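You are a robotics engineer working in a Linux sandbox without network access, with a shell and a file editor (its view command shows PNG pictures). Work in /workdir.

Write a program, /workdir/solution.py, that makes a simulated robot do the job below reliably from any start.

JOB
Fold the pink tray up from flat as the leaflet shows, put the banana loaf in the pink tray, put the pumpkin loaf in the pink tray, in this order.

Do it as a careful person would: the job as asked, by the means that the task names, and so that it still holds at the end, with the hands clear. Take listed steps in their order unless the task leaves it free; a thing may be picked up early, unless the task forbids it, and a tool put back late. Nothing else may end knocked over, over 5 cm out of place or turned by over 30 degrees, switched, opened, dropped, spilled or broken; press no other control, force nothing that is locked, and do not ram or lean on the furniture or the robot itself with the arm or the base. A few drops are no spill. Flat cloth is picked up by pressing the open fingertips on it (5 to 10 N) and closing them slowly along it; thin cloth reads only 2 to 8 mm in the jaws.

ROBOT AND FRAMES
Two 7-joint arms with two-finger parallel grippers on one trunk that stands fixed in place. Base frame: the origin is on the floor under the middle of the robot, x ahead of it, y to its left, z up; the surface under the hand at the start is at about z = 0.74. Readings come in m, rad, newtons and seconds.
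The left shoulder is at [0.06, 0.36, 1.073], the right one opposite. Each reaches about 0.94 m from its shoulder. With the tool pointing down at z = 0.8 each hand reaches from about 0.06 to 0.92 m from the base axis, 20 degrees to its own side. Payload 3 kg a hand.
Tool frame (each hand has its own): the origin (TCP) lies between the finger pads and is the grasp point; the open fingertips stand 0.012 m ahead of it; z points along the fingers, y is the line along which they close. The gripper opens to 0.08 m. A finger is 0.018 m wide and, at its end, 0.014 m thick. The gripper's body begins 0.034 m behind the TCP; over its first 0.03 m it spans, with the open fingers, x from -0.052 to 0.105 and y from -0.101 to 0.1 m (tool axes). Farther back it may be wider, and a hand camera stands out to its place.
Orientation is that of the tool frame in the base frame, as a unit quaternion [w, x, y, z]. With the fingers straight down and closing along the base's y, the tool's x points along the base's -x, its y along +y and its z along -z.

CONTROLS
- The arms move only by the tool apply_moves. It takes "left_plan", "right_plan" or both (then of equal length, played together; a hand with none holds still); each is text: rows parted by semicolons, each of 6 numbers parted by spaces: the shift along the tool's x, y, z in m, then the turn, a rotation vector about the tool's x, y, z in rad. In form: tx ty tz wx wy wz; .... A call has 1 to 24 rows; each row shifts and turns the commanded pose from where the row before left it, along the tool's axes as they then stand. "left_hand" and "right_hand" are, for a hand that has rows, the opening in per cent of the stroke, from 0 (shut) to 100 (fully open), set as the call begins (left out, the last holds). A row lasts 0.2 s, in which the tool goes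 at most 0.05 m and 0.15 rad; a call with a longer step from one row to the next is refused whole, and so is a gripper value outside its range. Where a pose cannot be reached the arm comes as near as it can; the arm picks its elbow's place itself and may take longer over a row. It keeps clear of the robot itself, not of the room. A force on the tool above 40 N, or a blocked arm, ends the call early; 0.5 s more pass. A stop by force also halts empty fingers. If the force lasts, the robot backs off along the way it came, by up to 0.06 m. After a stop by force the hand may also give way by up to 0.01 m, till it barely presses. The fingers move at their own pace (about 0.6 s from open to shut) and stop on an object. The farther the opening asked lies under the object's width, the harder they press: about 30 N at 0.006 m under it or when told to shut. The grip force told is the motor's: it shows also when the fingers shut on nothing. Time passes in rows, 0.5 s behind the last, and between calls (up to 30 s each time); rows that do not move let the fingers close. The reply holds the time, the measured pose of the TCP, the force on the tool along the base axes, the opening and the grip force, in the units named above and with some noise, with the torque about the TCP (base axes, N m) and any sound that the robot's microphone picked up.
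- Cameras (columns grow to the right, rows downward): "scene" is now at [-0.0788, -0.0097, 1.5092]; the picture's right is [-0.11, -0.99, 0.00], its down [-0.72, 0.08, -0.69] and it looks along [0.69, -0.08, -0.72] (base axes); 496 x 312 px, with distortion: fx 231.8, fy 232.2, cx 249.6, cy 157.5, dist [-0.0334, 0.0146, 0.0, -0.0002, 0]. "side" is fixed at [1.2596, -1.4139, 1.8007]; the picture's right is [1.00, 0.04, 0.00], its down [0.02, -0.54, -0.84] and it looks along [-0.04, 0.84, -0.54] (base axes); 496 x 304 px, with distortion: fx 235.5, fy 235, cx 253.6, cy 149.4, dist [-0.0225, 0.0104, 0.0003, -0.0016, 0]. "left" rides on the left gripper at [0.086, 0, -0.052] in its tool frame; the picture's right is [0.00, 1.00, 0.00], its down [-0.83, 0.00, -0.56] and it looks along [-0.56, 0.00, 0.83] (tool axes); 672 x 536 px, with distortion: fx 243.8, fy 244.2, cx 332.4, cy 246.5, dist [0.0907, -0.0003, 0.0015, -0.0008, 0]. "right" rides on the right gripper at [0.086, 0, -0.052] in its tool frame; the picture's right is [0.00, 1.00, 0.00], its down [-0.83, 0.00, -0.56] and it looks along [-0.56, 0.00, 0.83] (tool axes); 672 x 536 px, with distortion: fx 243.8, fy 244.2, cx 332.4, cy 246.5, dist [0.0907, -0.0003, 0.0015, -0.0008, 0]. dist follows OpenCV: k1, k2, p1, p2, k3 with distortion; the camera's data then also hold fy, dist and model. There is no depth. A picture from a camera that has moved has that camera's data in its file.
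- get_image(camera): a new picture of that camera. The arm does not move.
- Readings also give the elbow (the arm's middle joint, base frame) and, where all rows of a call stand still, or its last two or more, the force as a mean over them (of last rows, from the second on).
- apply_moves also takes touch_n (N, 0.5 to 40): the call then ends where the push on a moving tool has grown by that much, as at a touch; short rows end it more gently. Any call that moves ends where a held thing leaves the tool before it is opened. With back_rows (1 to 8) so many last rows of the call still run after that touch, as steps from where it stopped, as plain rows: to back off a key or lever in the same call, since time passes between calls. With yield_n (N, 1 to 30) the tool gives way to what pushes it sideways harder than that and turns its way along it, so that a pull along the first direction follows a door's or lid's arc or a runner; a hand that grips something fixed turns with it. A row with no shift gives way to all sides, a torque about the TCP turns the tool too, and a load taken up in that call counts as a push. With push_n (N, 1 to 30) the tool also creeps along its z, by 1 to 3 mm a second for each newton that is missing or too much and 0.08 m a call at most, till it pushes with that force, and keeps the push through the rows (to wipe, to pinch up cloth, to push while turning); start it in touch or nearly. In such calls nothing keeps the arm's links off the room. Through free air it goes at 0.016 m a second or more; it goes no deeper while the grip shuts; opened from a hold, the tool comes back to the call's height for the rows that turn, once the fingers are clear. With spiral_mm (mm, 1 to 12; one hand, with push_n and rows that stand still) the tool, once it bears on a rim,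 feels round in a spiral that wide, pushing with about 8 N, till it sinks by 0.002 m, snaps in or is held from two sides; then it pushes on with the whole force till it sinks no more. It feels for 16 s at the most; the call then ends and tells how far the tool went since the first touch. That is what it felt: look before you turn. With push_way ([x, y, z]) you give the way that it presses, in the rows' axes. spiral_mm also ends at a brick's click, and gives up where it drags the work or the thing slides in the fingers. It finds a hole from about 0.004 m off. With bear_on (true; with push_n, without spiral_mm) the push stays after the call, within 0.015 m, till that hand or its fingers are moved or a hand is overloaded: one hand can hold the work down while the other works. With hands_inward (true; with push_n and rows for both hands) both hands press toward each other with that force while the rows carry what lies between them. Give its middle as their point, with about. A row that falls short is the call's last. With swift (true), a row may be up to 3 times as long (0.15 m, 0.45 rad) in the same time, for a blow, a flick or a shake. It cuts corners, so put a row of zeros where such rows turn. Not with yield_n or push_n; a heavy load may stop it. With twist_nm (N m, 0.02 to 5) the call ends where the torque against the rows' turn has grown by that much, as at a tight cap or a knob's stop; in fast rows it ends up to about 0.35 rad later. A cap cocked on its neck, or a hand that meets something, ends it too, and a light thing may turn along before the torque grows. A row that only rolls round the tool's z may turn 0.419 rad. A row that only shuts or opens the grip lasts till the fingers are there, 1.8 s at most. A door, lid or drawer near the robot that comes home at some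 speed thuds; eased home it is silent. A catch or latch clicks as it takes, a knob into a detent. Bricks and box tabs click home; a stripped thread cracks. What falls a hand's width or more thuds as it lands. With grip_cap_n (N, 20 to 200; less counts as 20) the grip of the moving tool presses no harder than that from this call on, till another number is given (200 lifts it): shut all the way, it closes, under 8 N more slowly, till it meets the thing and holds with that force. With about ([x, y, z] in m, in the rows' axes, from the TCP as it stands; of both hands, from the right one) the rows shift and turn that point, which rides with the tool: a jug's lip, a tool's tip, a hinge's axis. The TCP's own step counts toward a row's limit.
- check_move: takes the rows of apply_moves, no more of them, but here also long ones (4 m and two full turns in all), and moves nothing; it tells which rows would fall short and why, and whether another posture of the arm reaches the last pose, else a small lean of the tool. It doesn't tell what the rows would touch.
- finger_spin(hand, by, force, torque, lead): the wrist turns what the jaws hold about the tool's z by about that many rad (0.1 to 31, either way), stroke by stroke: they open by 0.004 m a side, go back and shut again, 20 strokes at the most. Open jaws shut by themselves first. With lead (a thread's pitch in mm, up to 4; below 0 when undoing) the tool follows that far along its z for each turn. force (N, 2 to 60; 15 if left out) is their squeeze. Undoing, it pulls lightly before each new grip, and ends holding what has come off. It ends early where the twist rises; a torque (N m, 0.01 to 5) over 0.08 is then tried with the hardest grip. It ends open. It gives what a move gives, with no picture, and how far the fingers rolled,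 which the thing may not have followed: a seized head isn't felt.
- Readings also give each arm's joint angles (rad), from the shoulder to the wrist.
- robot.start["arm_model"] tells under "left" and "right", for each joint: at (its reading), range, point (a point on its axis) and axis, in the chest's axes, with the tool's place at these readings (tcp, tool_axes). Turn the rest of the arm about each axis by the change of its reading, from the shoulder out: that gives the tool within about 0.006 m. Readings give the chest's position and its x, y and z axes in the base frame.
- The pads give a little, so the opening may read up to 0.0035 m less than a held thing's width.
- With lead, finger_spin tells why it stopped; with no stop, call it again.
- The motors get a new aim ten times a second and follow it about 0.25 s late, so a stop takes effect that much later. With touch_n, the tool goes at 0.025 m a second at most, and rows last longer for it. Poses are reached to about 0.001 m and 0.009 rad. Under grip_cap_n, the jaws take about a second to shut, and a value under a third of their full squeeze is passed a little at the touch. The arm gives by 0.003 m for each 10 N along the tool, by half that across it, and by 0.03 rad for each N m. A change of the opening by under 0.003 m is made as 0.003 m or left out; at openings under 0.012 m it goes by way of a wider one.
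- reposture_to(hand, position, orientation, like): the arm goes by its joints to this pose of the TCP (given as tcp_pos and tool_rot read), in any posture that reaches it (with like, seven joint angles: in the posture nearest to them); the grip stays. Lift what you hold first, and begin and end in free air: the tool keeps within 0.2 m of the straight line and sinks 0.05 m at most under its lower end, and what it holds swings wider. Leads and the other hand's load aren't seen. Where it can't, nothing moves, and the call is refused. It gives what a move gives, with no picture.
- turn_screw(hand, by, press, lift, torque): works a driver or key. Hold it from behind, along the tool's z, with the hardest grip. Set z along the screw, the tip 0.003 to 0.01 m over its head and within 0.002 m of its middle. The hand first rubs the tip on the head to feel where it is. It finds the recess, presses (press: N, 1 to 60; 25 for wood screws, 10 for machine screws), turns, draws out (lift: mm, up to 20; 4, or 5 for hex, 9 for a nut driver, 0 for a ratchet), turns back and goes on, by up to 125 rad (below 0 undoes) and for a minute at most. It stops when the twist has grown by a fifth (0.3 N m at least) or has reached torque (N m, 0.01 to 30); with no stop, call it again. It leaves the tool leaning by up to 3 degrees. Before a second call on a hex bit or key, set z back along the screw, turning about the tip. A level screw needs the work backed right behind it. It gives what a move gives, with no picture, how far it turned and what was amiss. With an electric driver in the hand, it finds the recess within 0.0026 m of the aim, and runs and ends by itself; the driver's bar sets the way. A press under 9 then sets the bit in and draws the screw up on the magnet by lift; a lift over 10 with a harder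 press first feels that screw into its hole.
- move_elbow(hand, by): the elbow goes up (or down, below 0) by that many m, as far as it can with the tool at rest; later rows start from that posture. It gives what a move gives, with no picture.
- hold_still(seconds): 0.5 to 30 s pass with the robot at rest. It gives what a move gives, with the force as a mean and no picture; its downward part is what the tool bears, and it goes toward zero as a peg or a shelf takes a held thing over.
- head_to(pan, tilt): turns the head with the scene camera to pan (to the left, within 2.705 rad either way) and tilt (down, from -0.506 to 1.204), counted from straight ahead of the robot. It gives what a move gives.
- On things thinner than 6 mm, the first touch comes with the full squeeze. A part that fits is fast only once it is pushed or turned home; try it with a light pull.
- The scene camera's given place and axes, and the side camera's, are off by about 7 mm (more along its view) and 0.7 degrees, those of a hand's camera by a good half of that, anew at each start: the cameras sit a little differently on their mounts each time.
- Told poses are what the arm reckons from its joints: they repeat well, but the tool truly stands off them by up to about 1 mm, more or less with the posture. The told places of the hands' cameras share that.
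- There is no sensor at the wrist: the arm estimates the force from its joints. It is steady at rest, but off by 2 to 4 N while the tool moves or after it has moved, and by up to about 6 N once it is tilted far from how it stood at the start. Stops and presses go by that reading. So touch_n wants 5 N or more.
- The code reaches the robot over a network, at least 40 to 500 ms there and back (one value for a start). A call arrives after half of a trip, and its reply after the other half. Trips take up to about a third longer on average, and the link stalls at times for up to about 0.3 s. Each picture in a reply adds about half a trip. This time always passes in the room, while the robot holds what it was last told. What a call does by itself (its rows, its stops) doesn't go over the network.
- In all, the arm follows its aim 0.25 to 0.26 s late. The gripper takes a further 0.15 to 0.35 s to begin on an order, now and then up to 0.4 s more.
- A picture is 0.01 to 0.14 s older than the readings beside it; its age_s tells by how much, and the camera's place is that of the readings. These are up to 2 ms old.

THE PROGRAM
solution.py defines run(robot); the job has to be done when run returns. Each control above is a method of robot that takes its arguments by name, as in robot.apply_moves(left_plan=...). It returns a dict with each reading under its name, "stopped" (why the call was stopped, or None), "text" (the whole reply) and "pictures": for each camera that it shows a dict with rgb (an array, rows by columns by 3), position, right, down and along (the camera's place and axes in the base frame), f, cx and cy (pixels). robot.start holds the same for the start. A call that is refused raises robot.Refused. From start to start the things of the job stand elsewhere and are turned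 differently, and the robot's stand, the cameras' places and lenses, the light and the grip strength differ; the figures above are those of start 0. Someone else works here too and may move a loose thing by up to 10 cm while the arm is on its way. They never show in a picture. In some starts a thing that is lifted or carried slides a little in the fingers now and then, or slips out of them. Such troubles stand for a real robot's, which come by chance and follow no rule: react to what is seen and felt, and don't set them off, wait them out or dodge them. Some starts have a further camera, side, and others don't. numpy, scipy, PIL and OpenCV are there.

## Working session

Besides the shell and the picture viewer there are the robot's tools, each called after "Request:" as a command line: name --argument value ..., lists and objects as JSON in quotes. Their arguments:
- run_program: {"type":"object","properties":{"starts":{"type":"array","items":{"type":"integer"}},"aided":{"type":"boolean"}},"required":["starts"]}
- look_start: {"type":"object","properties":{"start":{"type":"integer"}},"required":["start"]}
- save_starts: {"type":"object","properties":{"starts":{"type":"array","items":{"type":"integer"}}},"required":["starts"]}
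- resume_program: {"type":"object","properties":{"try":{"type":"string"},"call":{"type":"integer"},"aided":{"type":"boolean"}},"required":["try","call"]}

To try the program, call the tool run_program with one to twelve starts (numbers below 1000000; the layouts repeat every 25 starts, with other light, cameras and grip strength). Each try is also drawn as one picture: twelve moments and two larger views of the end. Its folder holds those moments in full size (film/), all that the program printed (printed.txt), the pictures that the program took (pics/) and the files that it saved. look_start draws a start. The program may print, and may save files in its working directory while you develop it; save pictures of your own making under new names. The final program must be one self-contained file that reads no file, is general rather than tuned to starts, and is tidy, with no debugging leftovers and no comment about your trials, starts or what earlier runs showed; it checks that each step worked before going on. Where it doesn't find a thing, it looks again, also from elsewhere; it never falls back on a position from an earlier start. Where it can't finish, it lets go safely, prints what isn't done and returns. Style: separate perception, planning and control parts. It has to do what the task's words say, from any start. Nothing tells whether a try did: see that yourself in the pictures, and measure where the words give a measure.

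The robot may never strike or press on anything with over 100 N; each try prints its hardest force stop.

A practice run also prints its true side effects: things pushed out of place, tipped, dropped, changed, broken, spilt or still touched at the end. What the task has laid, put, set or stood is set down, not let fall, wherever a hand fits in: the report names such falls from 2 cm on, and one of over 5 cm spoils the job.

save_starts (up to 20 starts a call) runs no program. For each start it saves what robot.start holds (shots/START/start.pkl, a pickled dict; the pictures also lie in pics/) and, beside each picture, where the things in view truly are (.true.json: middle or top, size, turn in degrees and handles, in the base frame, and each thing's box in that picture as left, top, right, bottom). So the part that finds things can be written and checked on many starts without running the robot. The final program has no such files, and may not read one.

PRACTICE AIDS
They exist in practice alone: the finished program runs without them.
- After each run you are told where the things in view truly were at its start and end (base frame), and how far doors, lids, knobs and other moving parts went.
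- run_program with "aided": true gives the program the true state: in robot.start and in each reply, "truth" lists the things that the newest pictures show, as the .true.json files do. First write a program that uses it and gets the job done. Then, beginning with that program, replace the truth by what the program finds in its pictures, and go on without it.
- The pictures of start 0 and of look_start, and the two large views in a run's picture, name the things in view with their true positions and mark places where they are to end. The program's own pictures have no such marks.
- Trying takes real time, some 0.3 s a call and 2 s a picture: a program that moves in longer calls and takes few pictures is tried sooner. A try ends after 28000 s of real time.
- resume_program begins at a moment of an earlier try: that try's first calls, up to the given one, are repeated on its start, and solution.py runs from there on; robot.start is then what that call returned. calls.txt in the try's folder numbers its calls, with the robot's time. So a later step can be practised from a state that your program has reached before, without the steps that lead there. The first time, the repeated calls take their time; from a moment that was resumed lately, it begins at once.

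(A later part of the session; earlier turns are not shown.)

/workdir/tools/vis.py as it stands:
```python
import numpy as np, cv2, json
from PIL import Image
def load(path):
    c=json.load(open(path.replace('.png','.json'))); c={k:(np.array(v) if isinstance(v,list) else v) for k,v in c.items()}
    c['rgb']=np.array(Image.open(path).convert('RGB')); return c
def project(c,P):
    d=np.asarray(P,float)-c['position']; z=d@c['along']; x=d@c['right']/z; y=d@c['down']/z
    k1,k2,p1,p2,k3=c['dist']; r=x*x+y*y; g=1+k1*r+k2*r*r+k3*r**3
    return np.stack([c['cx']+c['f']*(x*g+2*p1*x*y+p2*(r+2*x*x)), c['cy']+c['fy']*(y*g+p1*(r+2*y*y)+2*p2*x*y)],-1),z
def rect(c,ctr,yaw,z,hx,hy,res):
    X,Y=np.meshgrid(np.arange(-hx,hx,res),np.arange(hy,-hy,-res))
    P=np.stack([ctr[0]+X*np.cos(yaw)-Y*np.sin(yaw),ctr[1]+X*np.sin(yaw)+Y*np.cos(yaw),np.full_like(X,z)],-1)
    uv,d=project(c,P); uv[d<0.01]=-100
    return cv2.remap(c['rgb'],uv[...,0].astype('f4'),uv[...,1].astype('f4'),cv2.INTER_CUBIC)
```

Request:
save_starts --starts '[25,26,27,28,29,30,31,32,33,34,35,36,37,50,51,52,53,54,55,56]'

```text
shots/25: start.pkl, pics/000_scene.true.json, pics/000_right.true.json, pics/000_left.true.json, pics/000_side.true.json
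shots/26: start.pkl, pics/000_scene.true.json, pics/000_right.true.json, pics/000_left.true.json, pics/000_side.true.json
shots/27: start.pkl, pics/000_scene.true.json, pics/000_right.true.json, pics/000_left.true.json, pics/000_side.true.json
shots/28: start.pkl, pics/000_scene.true.json, pics/000_right.true.json, pics/000_left.true.json, pics/000_side.true.json
shots/29: start.pkl, pics/000_scene.true.json, pics/000_right.true.json, pics/000_left.true.json, pics/000_side.true.json
shots/30: start.pkl, pics/000_scene.true.json, pics/000_right.true.json, pics/000_left.true.json, pics/000_side.true.json
shots/31: start.pkl, pics/000_scene.true.json, pics/000_right.true.json, pics/000_left.true.json, pics/000_side.true.json
shots/32: start.pkl, pics/000_scene.true.json, pics/000_right.true.json, pics/000_left.true.json, pics/000_side.true.json
shots/33: start.pkl, pics/000_scene.true.json, pics/000_right.true.json, pics/000_left.true.json, pics/000_side.true.json
shots/34: start.pkl, pics/000_scene.true.json, pics/000_right.true.json, pics/000_left.true.json, pics/000_side.true.json
shots/35: start.pkl, pics/000_scene.true.json, pics/000_right.true.json, pics/000_left.true.json, pics/000_side.true.json
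shots/36: start.pkl, pics/000_scene.true.json, pics/000_right.true.json, pics/000_left.true.json, pics/000_side.true.json
shots/37: start.pkl, pics/000_scene.true.json, pics/000_right.true.json, pics/000_left.true.json, pics/000_side.true.json
shots/50: start.pkl, pics/000_scene.true.json, pics/000_right.true.json, pics/000_left.true.json, pics/000_side.true.json
shots/51: start.pkl, pics/000_scene.true.json, pics/000_right.true.json, pics/000_left.true.json, pics/000_side.true.json
shots/52: start.pkl, pics/000_scene.true.json, pics/000_right.true.json, pics/000_left.true.json, pics/000_side.true.json
shots/53: start.pkl, pics/000_scene.true.json, pics/000_right.true.json, pics/000_left.true.json, pics/000_side.true.json
shots/54: start.pkl, pics/000_scene.true.json, pics/000_right.true.json, pics/000_left.true.json, pics/000_side.true.json
shots/55: start.pkl, pics/000_scene.true.json, pics/000_right.true.json, pics/000_left.true.json, pics/000_side.true.json
shots/56: start.pkl, pics/000_scene.true.json, pics/000_right.true.json, pics/000_left.true.json, pics/000_side.true.json
```

```bash
cd /workdir
python3 - <<'E'
import cv2,numpy as np
ims=[]
for i in list(range(13))+list(range(25,38))+[50,51,52,53]:
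    im=cv2.imread(f'shots/{i}/pics/000_left.png'); h,w=im.shape[:2]
    im=cv2.resize(im[:int(h*0.68)],(270,146),interpolation=cv2.INTER_AREA); cv2.putText(im,f'{i} {w}x{h}',(3,12),0,0.4,(0,255,0)); ims.append(im)
cv2.imwrite('/tmp/z.png',np.vstack([np.hstack(ims[i:i+5]) for i in range(0,30,5)]))
E
```

```text
(no output)
```

View /tmp/z.png

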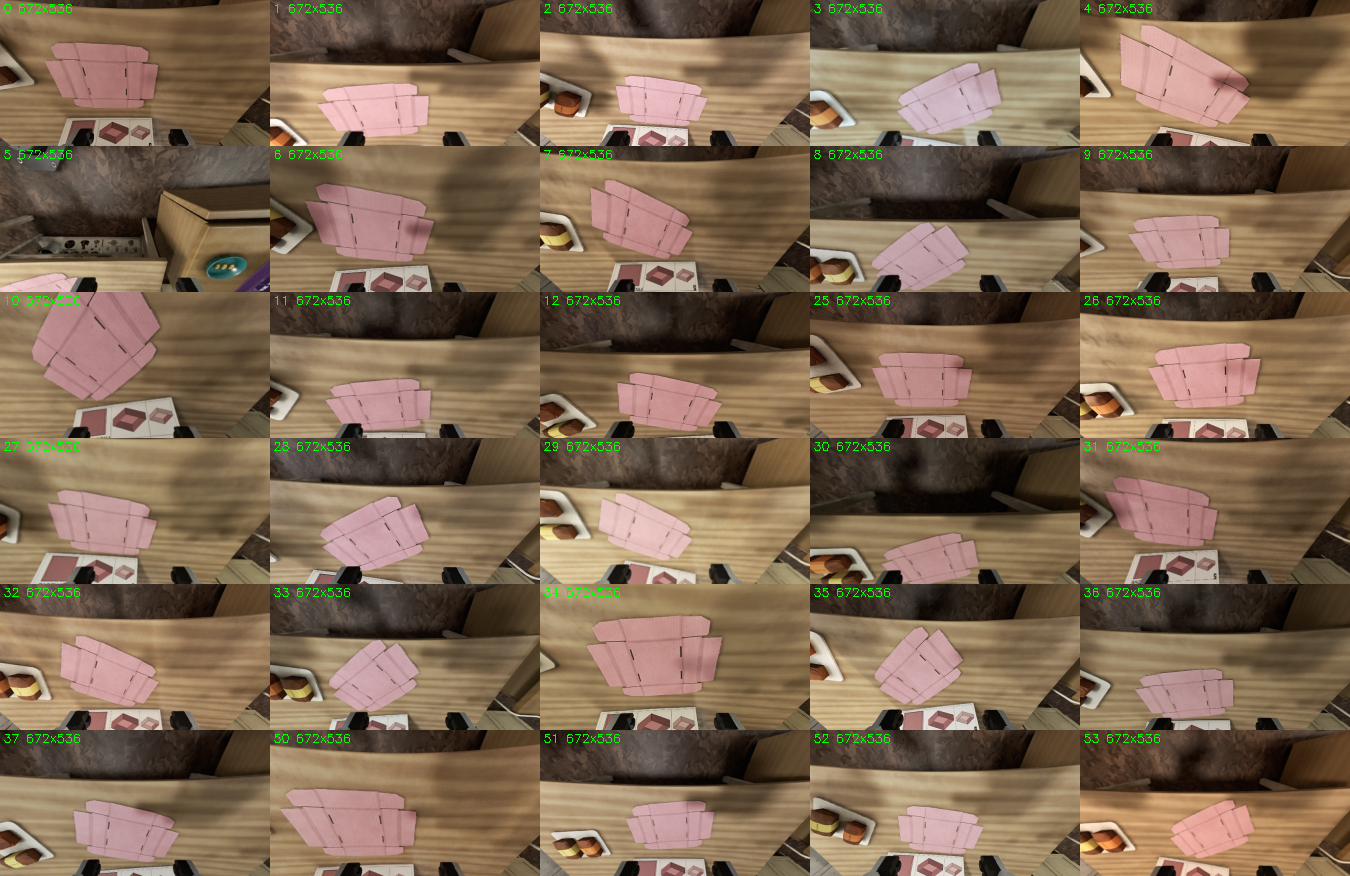

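```bash
cd /workdir && cat > tools/st.py <<'E'
import json,glob,pickle,numpy as np
STARTS=list(range(13))+list(range(25,38))+list(range(50,57))
def truth(i):
    T={}
    for f in glob.glob(f'/workdir/shots/{i}/pics/*.true.json'):
        for x in json.load(open(f))['things']: T[x['name']]=x
    return T
def start(i): return pickle.load(open(f'/workdir/shots/{i}/start.pkl','rb'))
E
python3 - <<'E'
import sys; sys.path.insert(0,'tools')
from vis import *; from st import *
np.set_printoptions(precision=2,suppress=True,linewidth=200)
def uv(px): 
    p=px.reshape(-1,3).astype(float)+4; p=p[p.sum(1)>13]
    return np.r_[np.median(np.log(p[:,0]/p[:,1])),np.median(np.log(p[:,2]/p[:,1])),np.median(p[:,1])/100] if len(p) else np.full(3,np.nan)
for i in STARTS:
    T=truth(i); t=T['pink tray']; s=start(i); out=[]
    for cam in('left','scene'):
        c=load(f'shots/{i}/pics/000_{cam}.png')
        P=uv(rect(c,t['centre'],np.radians(t['yaw']),0.743,0.06,0.06,0.004)); W=uv(rect(c,(0.62,t['centre'][1]+0.28),0,0.74,0.05,0.03,0.004)); G=uv(c['rgb'][490:530,250:420]) if cam=='left' else W
        out+=[W,P[:2]-W[:2]]+([G[:2]-W[:2]] if cam=='left' else [])
    print(i,*out,np.array(s['left_tcp_pos']),np.array(s['right_tcp_pos']),np.array(s['pictures']['scene']['position']),'side' in s['pictures'])
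E
```

```text
0 [ 0.25 -0.37  0.9 ] [0.11 0.33] [-0.15  0.24] [ 0.22 -0.31  1.09] [0.08 0.29] [0.6  0.24 1.05] [ 0.49 -0.24  1.  ] [-0.08 -0.01  1.51] True
1 [ 0.21 -0.29  1.24] [0.02 0.3 ] [-0.1   0.21] [ 0.19 -0.29  1.41] [0.03 0.3 ] [0.53 0.28 0.98] [ 0.58 -0.24  1.06] [-0.08 -0.01  1.51] True
2 [ 0.21 -0.28  1.06] [0.01 0.31] [-0.09  0.21] [ 0.17 -0.2   1.29] [0.04 0.23] [0.53 0.21 1.06] [ 0.63 -0.22  0.98] [ 0.3  -0.86  1.17] True
3 [ 0.07 -0.22  1.59] [0.04 0.28] [-0.09  0.19] [ 0.12 -0.19  1.56] [0.08 0.2 ] [0.55 0.19 1.  ] [ 0.61 -0.19  1.04] [ 0.89 -1.06  1.94] True
4 [ 0.26 -0.43  0.79] [-0.01  0.38] [-0.03  0.27] [ 0.24 -0.42  0.82] [-0.04  0.39] [0.62 0.17 0.98] [ 0.51 -0.21  0.98] [-0.08 -0.02  1.51] True
5 [ 0.11 -0.23  1.76] [0.06 0.24] [-0.07  0.15] [ 0.13 -0.27  1.49] [0.05 0.29] [0.31 0.7  1.  ] [ 0.58 -0.13  1.02] [-0.08  0.01  1.51] True
6 [ 0.2  -0.33  0.77] [0.08 0.34] [-0.16  0.27] [ 0.2  -0.3   0.94] [0.02 0.35] [0.63 0.14 1.02] [ 0.58 -0.28  1.06] [-0.08 -0.03  1.52] True
7 [ 0.22 -0.35  0.94] [0.09 0.34] [-0.11  0.23] [ 0.24 -0.34  1.03] [0.07 0.31] [0.59 0.21 1.08] [ 0.54 -0.33  1.02] [-0.08 -0.01  1.51] True
8 [ 0.11 -0.23  1.49] [0.07 0.27] [-0.08  0.18] [ 0.11 -0.25  1.52] [0.05 0.28] [0.49 0.32 0.99] [ 0.4  -0.6   0.98] [-0.08  0.01  1.51] True
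9 [ 0.22 -0.34  1.12] [0.01 0.32] [-0.11  0.21] [ 0.14 -0.23  1.44] [0.07 0.23] [0.55 0.2  1.04] [ 0.59 -0.37  1.01] [ 0.07 -1.75  1.54] True
10 [ 0.2  -0.34  0.94] [0.1  0.35] [-0.17  0.28] [ 0.17 -0.29  1.19] [0.02 0.32] [0.67 0.14 1.03] [ 0.52 -0.32  1.05] [-0.08 -0.02  1.51] True
11 [ 0.17 -0.3   1.1 ] [0.08 0.32] [-0.13  0.24] [ 0.18 -0.27  1.25] [0.09 0.29] [0.52 0.13 0.99] [ 0.51 -0.35  1.08] [-0.08 -0.01  1.51] True
12 [ 0.2  -0.34  1.36] [0.11 0.33] [-0.11  0.21] [ 0.21 -0.35  1.27] [0.11 0.33] [0.48 0.07 0.99] [ 0.54 -0.34  1.06] [-0.08 -0.02  1.51] True
25 [ 0.29 -0.39  0.78] [0.01 0.37] [-0.15  0.25] [ 0.23 -0.34  1.08] [0.01 0.35] [0.55 0.21 1.06] [ 0.52 -0.23  1.07] [-0.08 -0.01  1.51] True
26 [ 0.23 -0.35  1.21] [0.07 0.33] [-0.11  0.24] [ 0.16 -0.24  1.01] [0.13 0.25] [0.6  0.21 1.03] [ 0.62 -0.25  1.02] [ 0.4  -0.87  1.34] True
27 [ 0.17 -0.34  1.05] [0.05 0.34] [-0.13  0.23] [ 0.19 -0.35  1.12] [0.02 0.33] [0.61 0.27 1.05] [ 0.61 -0.21  1.  ] [-0.08 -0.01  1.51] True
28 [ 0.16 -0.26  1.11] [0.06 0.31] [-0.11  0.22] [ 0.18 -0.28  1.  ] [0.05 0.32] [0.56 0.32 1.  ] [ 0.66 -0.19  1.06] [-0.08 -0.02  1.52] True
29 [ 0.16 -0.32  1.5 ] [0.01 0.31] [-0.13  0.24] [ 0.18 -0.32  1.49] [0.02 0.3 ] [0.54 0.2  1.07] [ 0.56 -0.3   1.05] [-0.08 -0.01  1.51] True
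30 [ 0.16 -0.34  1.26] [0.1  0.32] [-0.12  0.23] [ 0.18 -0.34  1.51] [0.09 0.32] [0.49 0.32 0.98] [ 0.49 -0.15  1.03] [-0.08  0.01  1.51] True
31 [ 0.22 -0.32  1.1 ] [0.11 0.32] [-0.09  0.2 ] [ 0.21 -0.31  1.14] [0.09 0.3 ] [0.61 0.22 1.08] [ 0.59 -0.28  1.05] [-0.08 -0.    1.51] True
32 [ 0.23 -0.32  1.14] [0.02 0.32] [-0.14  0.23] [ 0.22 -0.3   1.12] [0.01 0.31] [0.54 0.19 1.06] [ 0.55 -0.27  1.02] [-0.08 -0.01  1.51] True
33 [ 0.15 -0.28  1.28] [0.06 0.31] [-0.13  0.23] [ 0.18 -0.31  1.24] [0.05 0.31] [0.53 0.36 1.05] [ 0.62 -0.16  1.01] [-0.08  0.01  1.51] True
34 [ 0.18 -0.35  1.13] [0.11 0.31] [-0.11  0.23] [ 0.18 -0.29  1.2 ] [0.06 0.3 ] [0.66 0.12 1.  ] [ 0.49 -0.34  1.06] [-0.08 -0.02  1.51] True
35 [ 0.17 -0.31  1.26] [0.04 0.33] [-0.13  0.23] [ 0.14 -0.31  1.43] [0.04 0.32] [0.53 0.13 1.08] [ 0.48 -0.27  1.03] [-0.08 -0.02  1.51] True
36 [ 0.17 -0.32  1.13] [0.05 0.33] [-0.16  0.27] [ 0.18 -0.25  1.33] [0.06 0.27] [0.51 0.16 1.02] [ 0.47 -0.36  1.05] [-0.04 -1.7   1.36] True
37 [ 0.17 -0.3   1.05] [0.04 0.33] [-0.15  0.26] [ 0.15 -0.27  1.41] [0.07 0.29] [0.51 0.08 1.  ] [ 0.31 -0.7   1.02] [ 0.06 -1.92  1.9 ] True
50 [ 0.25 -0.35  1.  ] [0.02 0.34] [-0.09  0.2 ] [ 0.23 -0.31  1.32] [-0.    0.32] [0.57 0.28 0.98] [ 0.56 -0.3   1.04] [-0.08 -0.01  1.51] True
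51 [ 0.2  -0.32  0.81] [0.02 0.35] [-0.15  0.24] [-0.04 -0.06  0.36] [ 0.17 -0.17] [0.53 0.2  1.08] [ 0.37 -0.64  1.02] [-0.96  4.27  1.91] True
52 [ 0.18 -0.3   1.16] [0.01 0.32] [-0.13  0.23] [ 0.2  -0.32  1.3 ] [0.   0.32] [0.52 0.17 1.08] [ 0.59 -0.28  1.02] [-0.08  0.    1.51] True
53 [ 0.28 -0.38  1.23] [0.05 0.32] [-0.16  0.26] [ 0.23 -0.33  1.19] [0.04 0.32] [0.5  0.23 1.08] [ 0.5  -0.21  1.04] [-0.08 -0.01  1.51] True
54 [ 0.14 -0.3   1.03] [0.03 0.33] [-0.14  0.24] [ 0.2  -0.31  1.01] [0.02 0.33] [0.54 0.19 0.99] [ 0.59 -0.3   1.06] [-0.08 -0.01  1.51] True
55 [ 0.16 -0.29  1.59] [0.08 0.31] [-0.11  0.21] [ 0.15 -0.29  1.55] [0.08 0.3 ] [0.48 0.27 1.01] [ 0.52 -0.13  1.02] [-0.08  0.01  1.52] True
56 [ 0.18 -0.27  0.79] [0.07 0.33] [-0.03  0.21] [ 0.18 -0.37  1.26] [0.01 0.39] [0.68 0.14 0.98] [ 0.55 -0.27  1.06] [1.05 3.11 2.29] True
```

```bash
cd /workdir && python3 - <<'E'
import sys; sys.path.insert(0,'tools')
from st import *
from scipy.spatial.transform import Rotation
np.set_printoptions(precision=3,suppress=True,linewidth=200)
for i in [0,1,2,3,5,8,25,27,37,51,56]:
    s=start(i); c=s['pictures']['left']; R=Rotation.from_quat(np.roll(s['left_tool_rot'],-1)).as_matrix()
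    print(i,R.T@(np.array(c['position'])-s['left_tcp_pos']),R.T@c['along'],c['f'],c['cx'],c['cy'],np.array(c['dist']),s['pictures']['right']['f'],np.array(s['chest position']),np.array(s['left_joint angles']).round(1),np.array(s['right_joint angles']).round(1))
print(c.keys(),type(c['dist']),c['rgb'].dtype)
print([ (j['range']) for j in s['arm_model']['left']['joints']] if 'joints' in s['arm_model']['left'] else s['arm_model']['left'])
E
cat tools/mk.sh; ls -la --time-style=full-iso runs/021_start0 runs/022_start0 | head -20
```

```text
0 [ 0.086 -0.001 -0.051] [-0.564 -0.     0.826] 243.8 332.4 246.5 [ 0.091 -0.     0.002 -0.001  0.   ] 243.8 [-0.    -0.     1.073] [ 0.1  0.   0.1  2.1 -0.   1.   0.2] [ 0.2 -0.2  0.1  2.5  0.   0.8  0.2]
1 [ 0.086 -0.001 -0.052] [-0.561 -0.     0.828] 243.8 332.4 246.5 [ 0.091 -0.     0.002 -0.001  0.   ] 243.8 [-0.     0.     1.073] [ 0.1 -0.1  0.1  2.4  0.   0.8  0.2] [ 0.1 -0.   0.1  2.1  0.   1.   0.2]
2 [ 0.087  0.    -0.051] [-0.562  0.001  0.827] 243.8 332.4 246.5 [ 0.091 -0.     0.002 -0.001  0.   ] 243.8 [-0.     0.     1.073] [ 0.2 -0.1  0.1  2.3  0.   1.   0.3] [ 0.2  0.2  0.1  2.  -0.   0.9  0.3]
3 [ 0.086  0.001 -0.051] [-0.562  0.001  0.827] 243.8 332.4 246.5 [ 0.091 -0.     0.002 -0.001  0.   ] 243.8 [-0.    -0.     1.073] [0.2 0.  0.1 2.3 0.  0.9 0.3] [ 0.2  0.1  0.1  2.  -0.   1.   0.3]
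5 [ 0.087 -0.    -0.051] [-0.561 -0.001  0.828] 243.8 332.4 246.5 [ 0.091 -0.     0.002 -0.001  0.   ] 243.8 [ 0.    -0.     1.073] [-0.9 -0.3  0.   2.6  0.   0.8 -0.9] [ 0.3  0.1  0.1  2.1 -0.   1.   0.4]
8 [ 0.087 -0.    -0.052] [-0.563  0.001  0.827] 243.8 332.4 246.5 [ 0.091 -0.     0.002 -0.001  0.   ] 243.8 [-0.     0.     1.073] [ 0.  -0.2  0.1  2.6  0.   0.8  0.1] [-0.6 -0.3 -0.   2.6 -0.   0.8 -0.6]
25 [ 0.086 -0.001 -0.052] [-0.563 -0.002  0.826] 243.8 332.4 246.5 [ 0.091 -0.     0.002 -0.001  0.   ] 243.8 [ 0.    -0.     1.073] [ 0.2 -0.1  0.1  2.2  0.   1.   0.3] [ 0.2 -0.2  0.1  2.3  0.   1.   0.3]
27 [ 0.086 -0.    -0.052] [-0.562 -0.001  0.827] 243.8 332.4 246.5 [ 0.091 -0.     0.002 -0.001  0.   ] 243.8 [ 0.    -0.     1.073] [ 0.1  0.1  0.1  2.1 -0.   1.   0.2] [ 0.2  0.2  0.1  2.1 -0.   0.9  0.3]
37 [ 0.086  0.    -0.052] [-0.564 -0.     0.826] 243.8 332.4 246.5 [ 0.091 -0.     0.002 -0.001  0.   ] 243.8 [-0.    -0.     1.073] [ 0.5  0.   0.1  2.2 -0.   0.9  0.6] [-0.9 -0.3  0.   2.6  0.   0.9 -0.9]
51 [ 0.086  0.    -0.052] [-0.562  0.     0.827] 243.8 332.4 246.5 [ 0.091 -0.     0.002 -0.001  0.   ] 243.8 [-0.    -0.     1.073] [ 0.2 -0.1  0.1  2.2  0.   1.1  0.3] [-0.7 -0.3  0.   2.6  0.   0.9 -0.7]
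56 [ 0.087  0.    -0.051] [-0.563  0.002  0.827] 243.8 332.4 246.5 [ 0.091 -0.     0.002 -0.001  0.   ] 243.8 [ 0.    -0.     1.073] [ 0.3  0.4  0.1  1.7 -0.   1.   0.4] [ 0.1 -0.1  0.1  2.3  0.   1.   0.2]
dict_keys(['position', 'right', 'down', 'along', 'f', 'cx', 'cy', 'fy', 'dist', 'model', 'age_s', 'rgb']) <class 'numpy.ndarray'> uint8
{'at': [0.2714, 0.42918, 0.07348, 1.72526, -0.03648, 0.98943, 0.35814], 'range': [[-2.86234, 2.86234], [-1.72788, 1.72788], [-2.86234, 2.86234], [0.10472, 3.03687], [-2.86234, 2.86234], [-0.57596, 3.12414], [-3.64774, 2.07694]], 'point': [[0.06, 0.36, 0.0], [0.06, 0.36, 0.0], [0.1867, 0.3247, 0.2873], [0.2571, 0.2988, 0.2531], [0.601, 0.1732, 0.1108], [0.601, 0.1732, 0.1108], [0.6833, 0.1424, 0.0037]], 'axis': [[0.0, 0.0, -1.0], [0.2682, 0.9634, 0.0], [-0.4009, 0.1116, -0.9093], [0.3318, 0.9429, -0.0306], [-0.7821, 0.2931, 0.5499], [0.3508, 0.9365, -0.0002], [0.0009, -0.0002, 1.0]], 'slides': [False, False, False, False, False, False, False], 'tcp': [0.6832, 0.1424, -0.0963], 'tool_axes': [[-1.0, 0.0003, 0.0009], [0.0003, 1.0, 0.0002], [-0.0009, 0.0002, -1.0]]}
#!/bin/bash
cd /workdir; cat "$@" > solution.py
runs/021_start0:
total 1808
drwxr-xr-x  4 agent agent    4096 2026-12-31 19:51:01.438083625 +0000 .
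drwxr-xr-x 38 agent agent    4096 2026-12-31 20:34:37.414193962 +0000 ..
-rw-r--r--  1 agent agent    2463 1970-01-01 00:00:00.000000000 +0000 calls.txt
drwxr-xr-x  2 agent agent    4096 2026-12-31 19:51:01.410083624 +0000 film
-rw-r--r--  1 agent agent 1813579 1970-01-01 00:00:00.000000000 +0000 film.png
drwxr-xr-x  2 agent agent    4096 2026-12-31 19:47:25.296127649 +0000 pics
-rw-r--r--  1 agent agent    2460 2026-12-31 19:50:49.420884070 +0000 printed.txt
-rw-r--r--  1 agent agent   10637 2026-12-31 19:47:25.001413908 +0000 solution.py

runs/022_start0:
total 1800
drwxr-xr-x  4 agent agent    4096 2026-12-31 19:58:11.354101758 +0000 .
drwxr-xr-x 38 agent agent    4096 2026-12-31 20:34:37.414193962 +0000 ..
-rw-r--r--  1 agent agent    3743 1970-01-01 00:00:00.000000000 +0000 calls.txt
drwxr-xr-x  2 agent agent    4096 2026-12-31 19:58:11.342101757 +0000 film
-rw-r--r--  1 agent agent 1803678 1970-01-01 00:00:00.000000000 +0000 film.png
drwxr-xr-x  2 agent agent    4096 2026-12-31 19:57:58.594821729 +0000 pics
-rw-r--r--  1 agent agent    1512 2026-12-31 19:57:56.279915373 +0000 printed.txt
```

```bash
cd /workdir && python3 - <<'E'
import sys; sys.path.insert(0,'tools')
from vis import *; from st import *
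np.set_printoptions(precision=2,suppress=True,linewidth=200)
def tab(rgb):
    p=rgb.reshape(-1,3).astype(float)+1; u=np.log(p[:,0]/p[:,1]); v=np.log(p[:,2]/p[:,1])
    m=(u>0)&(u<0.38)&(v<-0.15)&(v>-0.55)&(p[:,1]>60); return np.median(u[m]),np.median(v[m]),np.median(p[m,1])
def uv(px,t): 
    p=px.reshape(-1,3).astype(float)+1; p=p[p.sum(1)>13]
    return np.r_[np.median(np.log(p[:,0]/p[:,1]))-t[0],np.median(np.log(p[:,2]/p[:,1]))-t[1],np.median(p[:,1])/t[2]] if len(p) else np.full(3,np.nan)
ims=[]
for i in STARTS:
    T=truth(i); c=load(f'shots/{i}/pics/000_right.png'); t=tab(c['rgb']); out=[]
    for n in('banana loaf','pumpkin loaf'):
        L=T[n]; a=np.radians(L['yaw']); d=np.array([np.cos(a),np.sin(a)])
        out+=[uv(rect(c,L['centre'],a,0.793,0.015,0.012,0.002),t),uv(rect(c,np.array(L['centre'][:2])+0.036*d,a,0.788,0.006,0.012,0.002),t)]
    print(i,np.array(t),*out)
    ctr=(np.array(T['banana loaf']['centre'])+T['pumpkin loaf']['centre'])/2
    ims.append(rect(c,ctr,a,0.78,0.11,0.11,0.0018)[:120,:120])
Image.fromarray(np.vstack([np.hstack(ims[i:i+11]) for i in(0,11,22)])).save('/tmp/z.png')
E
```

```text
0 [  0.16  -0.25 145.  ] [-0.12 -0.12  1.54] [0.2  0.02 0.55] [ 0.18 -0.21  1.1 ] [ 0.31 -0.03  0.34]
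1 [  0.16  -0.27 132.  ] [-0.11 -0.1   1.54] [ 0.24 -0.07  0.66] [ 0.12 -0.22  1.17] [0.22 0.1  0.61]
2 [  0.17  -0.25 149.  ] [-0.06 -0.35  1.14] [ 0.31 -0.2   0.47] [ 0.4  -0.38  0.6 ] [ 0.4  -0.19  0.35]
3 [  0.15  -0.27 163.  ] [-0.11 -0.06  1.51] [ 0.22 -0.09  0.73] [ 0.1  -0.22  1.2 ] [ 0.26 -0.03  0.67]
4 [  0.14  -0.22 105.  ] [-0.06 -0.17  2.15] [ 0.29 -0.2   0.96] [ 0.15 -0.33  1.69] [ 0.35 -0.19  0.69]
5 [  0.14  -0.24 179.  ] [-0.14 -0.07  1.43] [ 0.24 -0.11  0.68] [ 0.2  -0.3   1.01] [ 0.33 -0.12  0.45]
6 [  0.15  -0.26 143.  ] [-0.05 -0.38  1.15] [ 0.31 -0.2   0.34] [ 0.2  -0.29  1.06] [ 0.26 -0.03  0.5 ]
7 [  0.2   -0.31 114.  ] [-0.1  -0.17  1.83] [ 0.29 -0.18  0.68] [ 0.17 -0.28  1.37] [ 0.34 -0.14  0.5 ]
8 [  0.1  -0.2 131. ] [nan nan nan] [nan nan nan] [ 0.14 -0.27  1.22] [ 0.29 -0.09  0.65]
9 [  0.16  -0.27 132.  ] [-0.09 -0.21  1.46] [ 0.33 -0.2   0.46] [ 0.39 -0.39  0.72] [ 0.48 -0.39  0.22]
10 [  0.09  -0.25 121.  ] [-0.09 -0.12  1.45] [ 0.26 -0.07  0.55] [ 0.24 -0.32  0.93] [ 0.35 -0.09  0.31]
11 [  0.14  -0.26 134.  ] [-0.1  -0.13  1.63] [0.15 0.06 0.81] [ 0.27 -0.26  0.9 ] [0.18 0.09 0.62]
12 [  0.19  -0.31 106.  ] [-0.1  -0.26  1.97] [ 0.27 -0.14  0.75] [ 0.24 -0.31  1.34] [ 0.33 -0.12  0.55]
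25 [  0.17  -0.27 139.  ] [-0.11 -0.13  1.57] [ 0.27 -0.12  0.61] [ 0.4  -0.39  0.63] [ 0.39 -0.2   0.26]
26 [  0.21  -0.33 121.  ] [-0.12 -0.15  1.57] [ 0.17 -0.1   0.69] [ 0.16 -0.23  1.16] [ 0.22 -0.01  0.7 ]
27 [  0.19  -0.32 121.  ] [-0.06 -0.3   1.49] [ 0.31 -0.2   0.62] [ 0.38 -0.37  0.79] [ 0.36 -0.15  0.48]
28 [  0.15  -0.25 126.  ] [-0.11 -0.15  1.62] [ 0.26 -0.1   0.58] [ 0.34 -0.31  0.78] [0.23 0.02 0.52]
29 [  0.13  -0.24 158.  ] [-0.09 -0.14  1.53] [ 0.26 -0.17  0.66] [ 0.2  -0.33  1.08] [ 0.36 -0.19  0.41]
30 [  0.21  -0.32 129.  ] [-0.1  -0.2   1.73] [ 0.28 -0.13  0.67] [ 0.2  -0.28  1.26] [ 0.34 -0.11  0.53]
31 [  0.17  -0.3  121.  ] [-0.08 -0.32  1.41] [ 0.31 -0.19  0.5 ] [ 0.22 -0.29  1.07] [ 0.33 -0.11  0.45]
32 [  0.14  -0.22 169.  ] [-0.14 -0.04  1.51] [ 0.24 -0.14  0.68] [ 0.02 -0.24  1.28] [ 0.26 -0.06  0.61]
33 [  0.16  -0.29 145.  ] [-0.06 -0.36  1.19] [ 0.34 -0.23  0.32] [ 0.36 -0.35  0.73] [ 0.39 -0.26  0.25]
34 [  0.13  -0.26 130.  ] [-0.1  -0.13  1.64] [ 0.26 -0.1   0.58] [ 0.15 -0.24  1.22] [ 0.31 -0.06  0.49]
35 [  0.16  -0.3  144.  ] [-0.09 -0.1   1.58] [ 0.3  -0.18  0.72] [ 0.13 -0.24  1.24] [ 0.36 -0.12  0.58]
36 [  0.14  -0.26 140.  ] [-0.11 -0.13  1.57] [ 0.23 -0.1   0.69] [ 0.18 -0.27  1.1 ] [ 0.31 -0.08  0.55]
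37 [  0.18  -0.23 107.  ] [-0.14  0.12  1.1 ] [-0.14  0.14  1.07] [ 0.09 -0.16  1.45] [ 0.31 -0.14  0.7 ]
50 [  0.17  -0.27 142.  ] [-0.05 -0.35  1.34] [ 0.38 -0.29  0.46] [ 0.3  -0.35  0.94] [ 0.42 -0.2   0.37]
51 [  0.13  -0.21 145.  ] [-0.13  0.16  0.78] [-0.13  0.15  0.73] [ 0.14 -0.25  1.19] [0.1  0.03 0.81]
52 [  0.13  -0.25 137.  ] [-0.05 -0.35  1.18] [ 0.32 -0.2   0.44] [ 0.35 -0.35  0.75] [ 0.36 -0.11  0.42]
53 [  0.19  -0.31 132.  ] [-0.11 -0.14  1.61] [ 0.25 -0.18  0.67] [ 0.18 -0.27  1.14] [ 0.34 -0.15  0.54]
54 [  0.18  -0.26 145.  ] [-0.05 -0.38  1.13] [ 0.3  -0.19  0.4 ] [ 0.41 -0.41  0.59] [ 0.43 -0.32  0.25]
55 [  0.19  -0.3  140.  ] [-0.1  -0.16  1.57] [ 0.22 -0.05  0.65] [ 0.16 -0.25  1.19] [ 0.28 -0.04  0.54]
56 [  0.19  -0.27 140.  ] [-0.06 -0.33  1.23] [ 0.37 -0.35  0.26] [ 0.14 -0.26  1.19] [ 0.27 -0.04  0.59]
```

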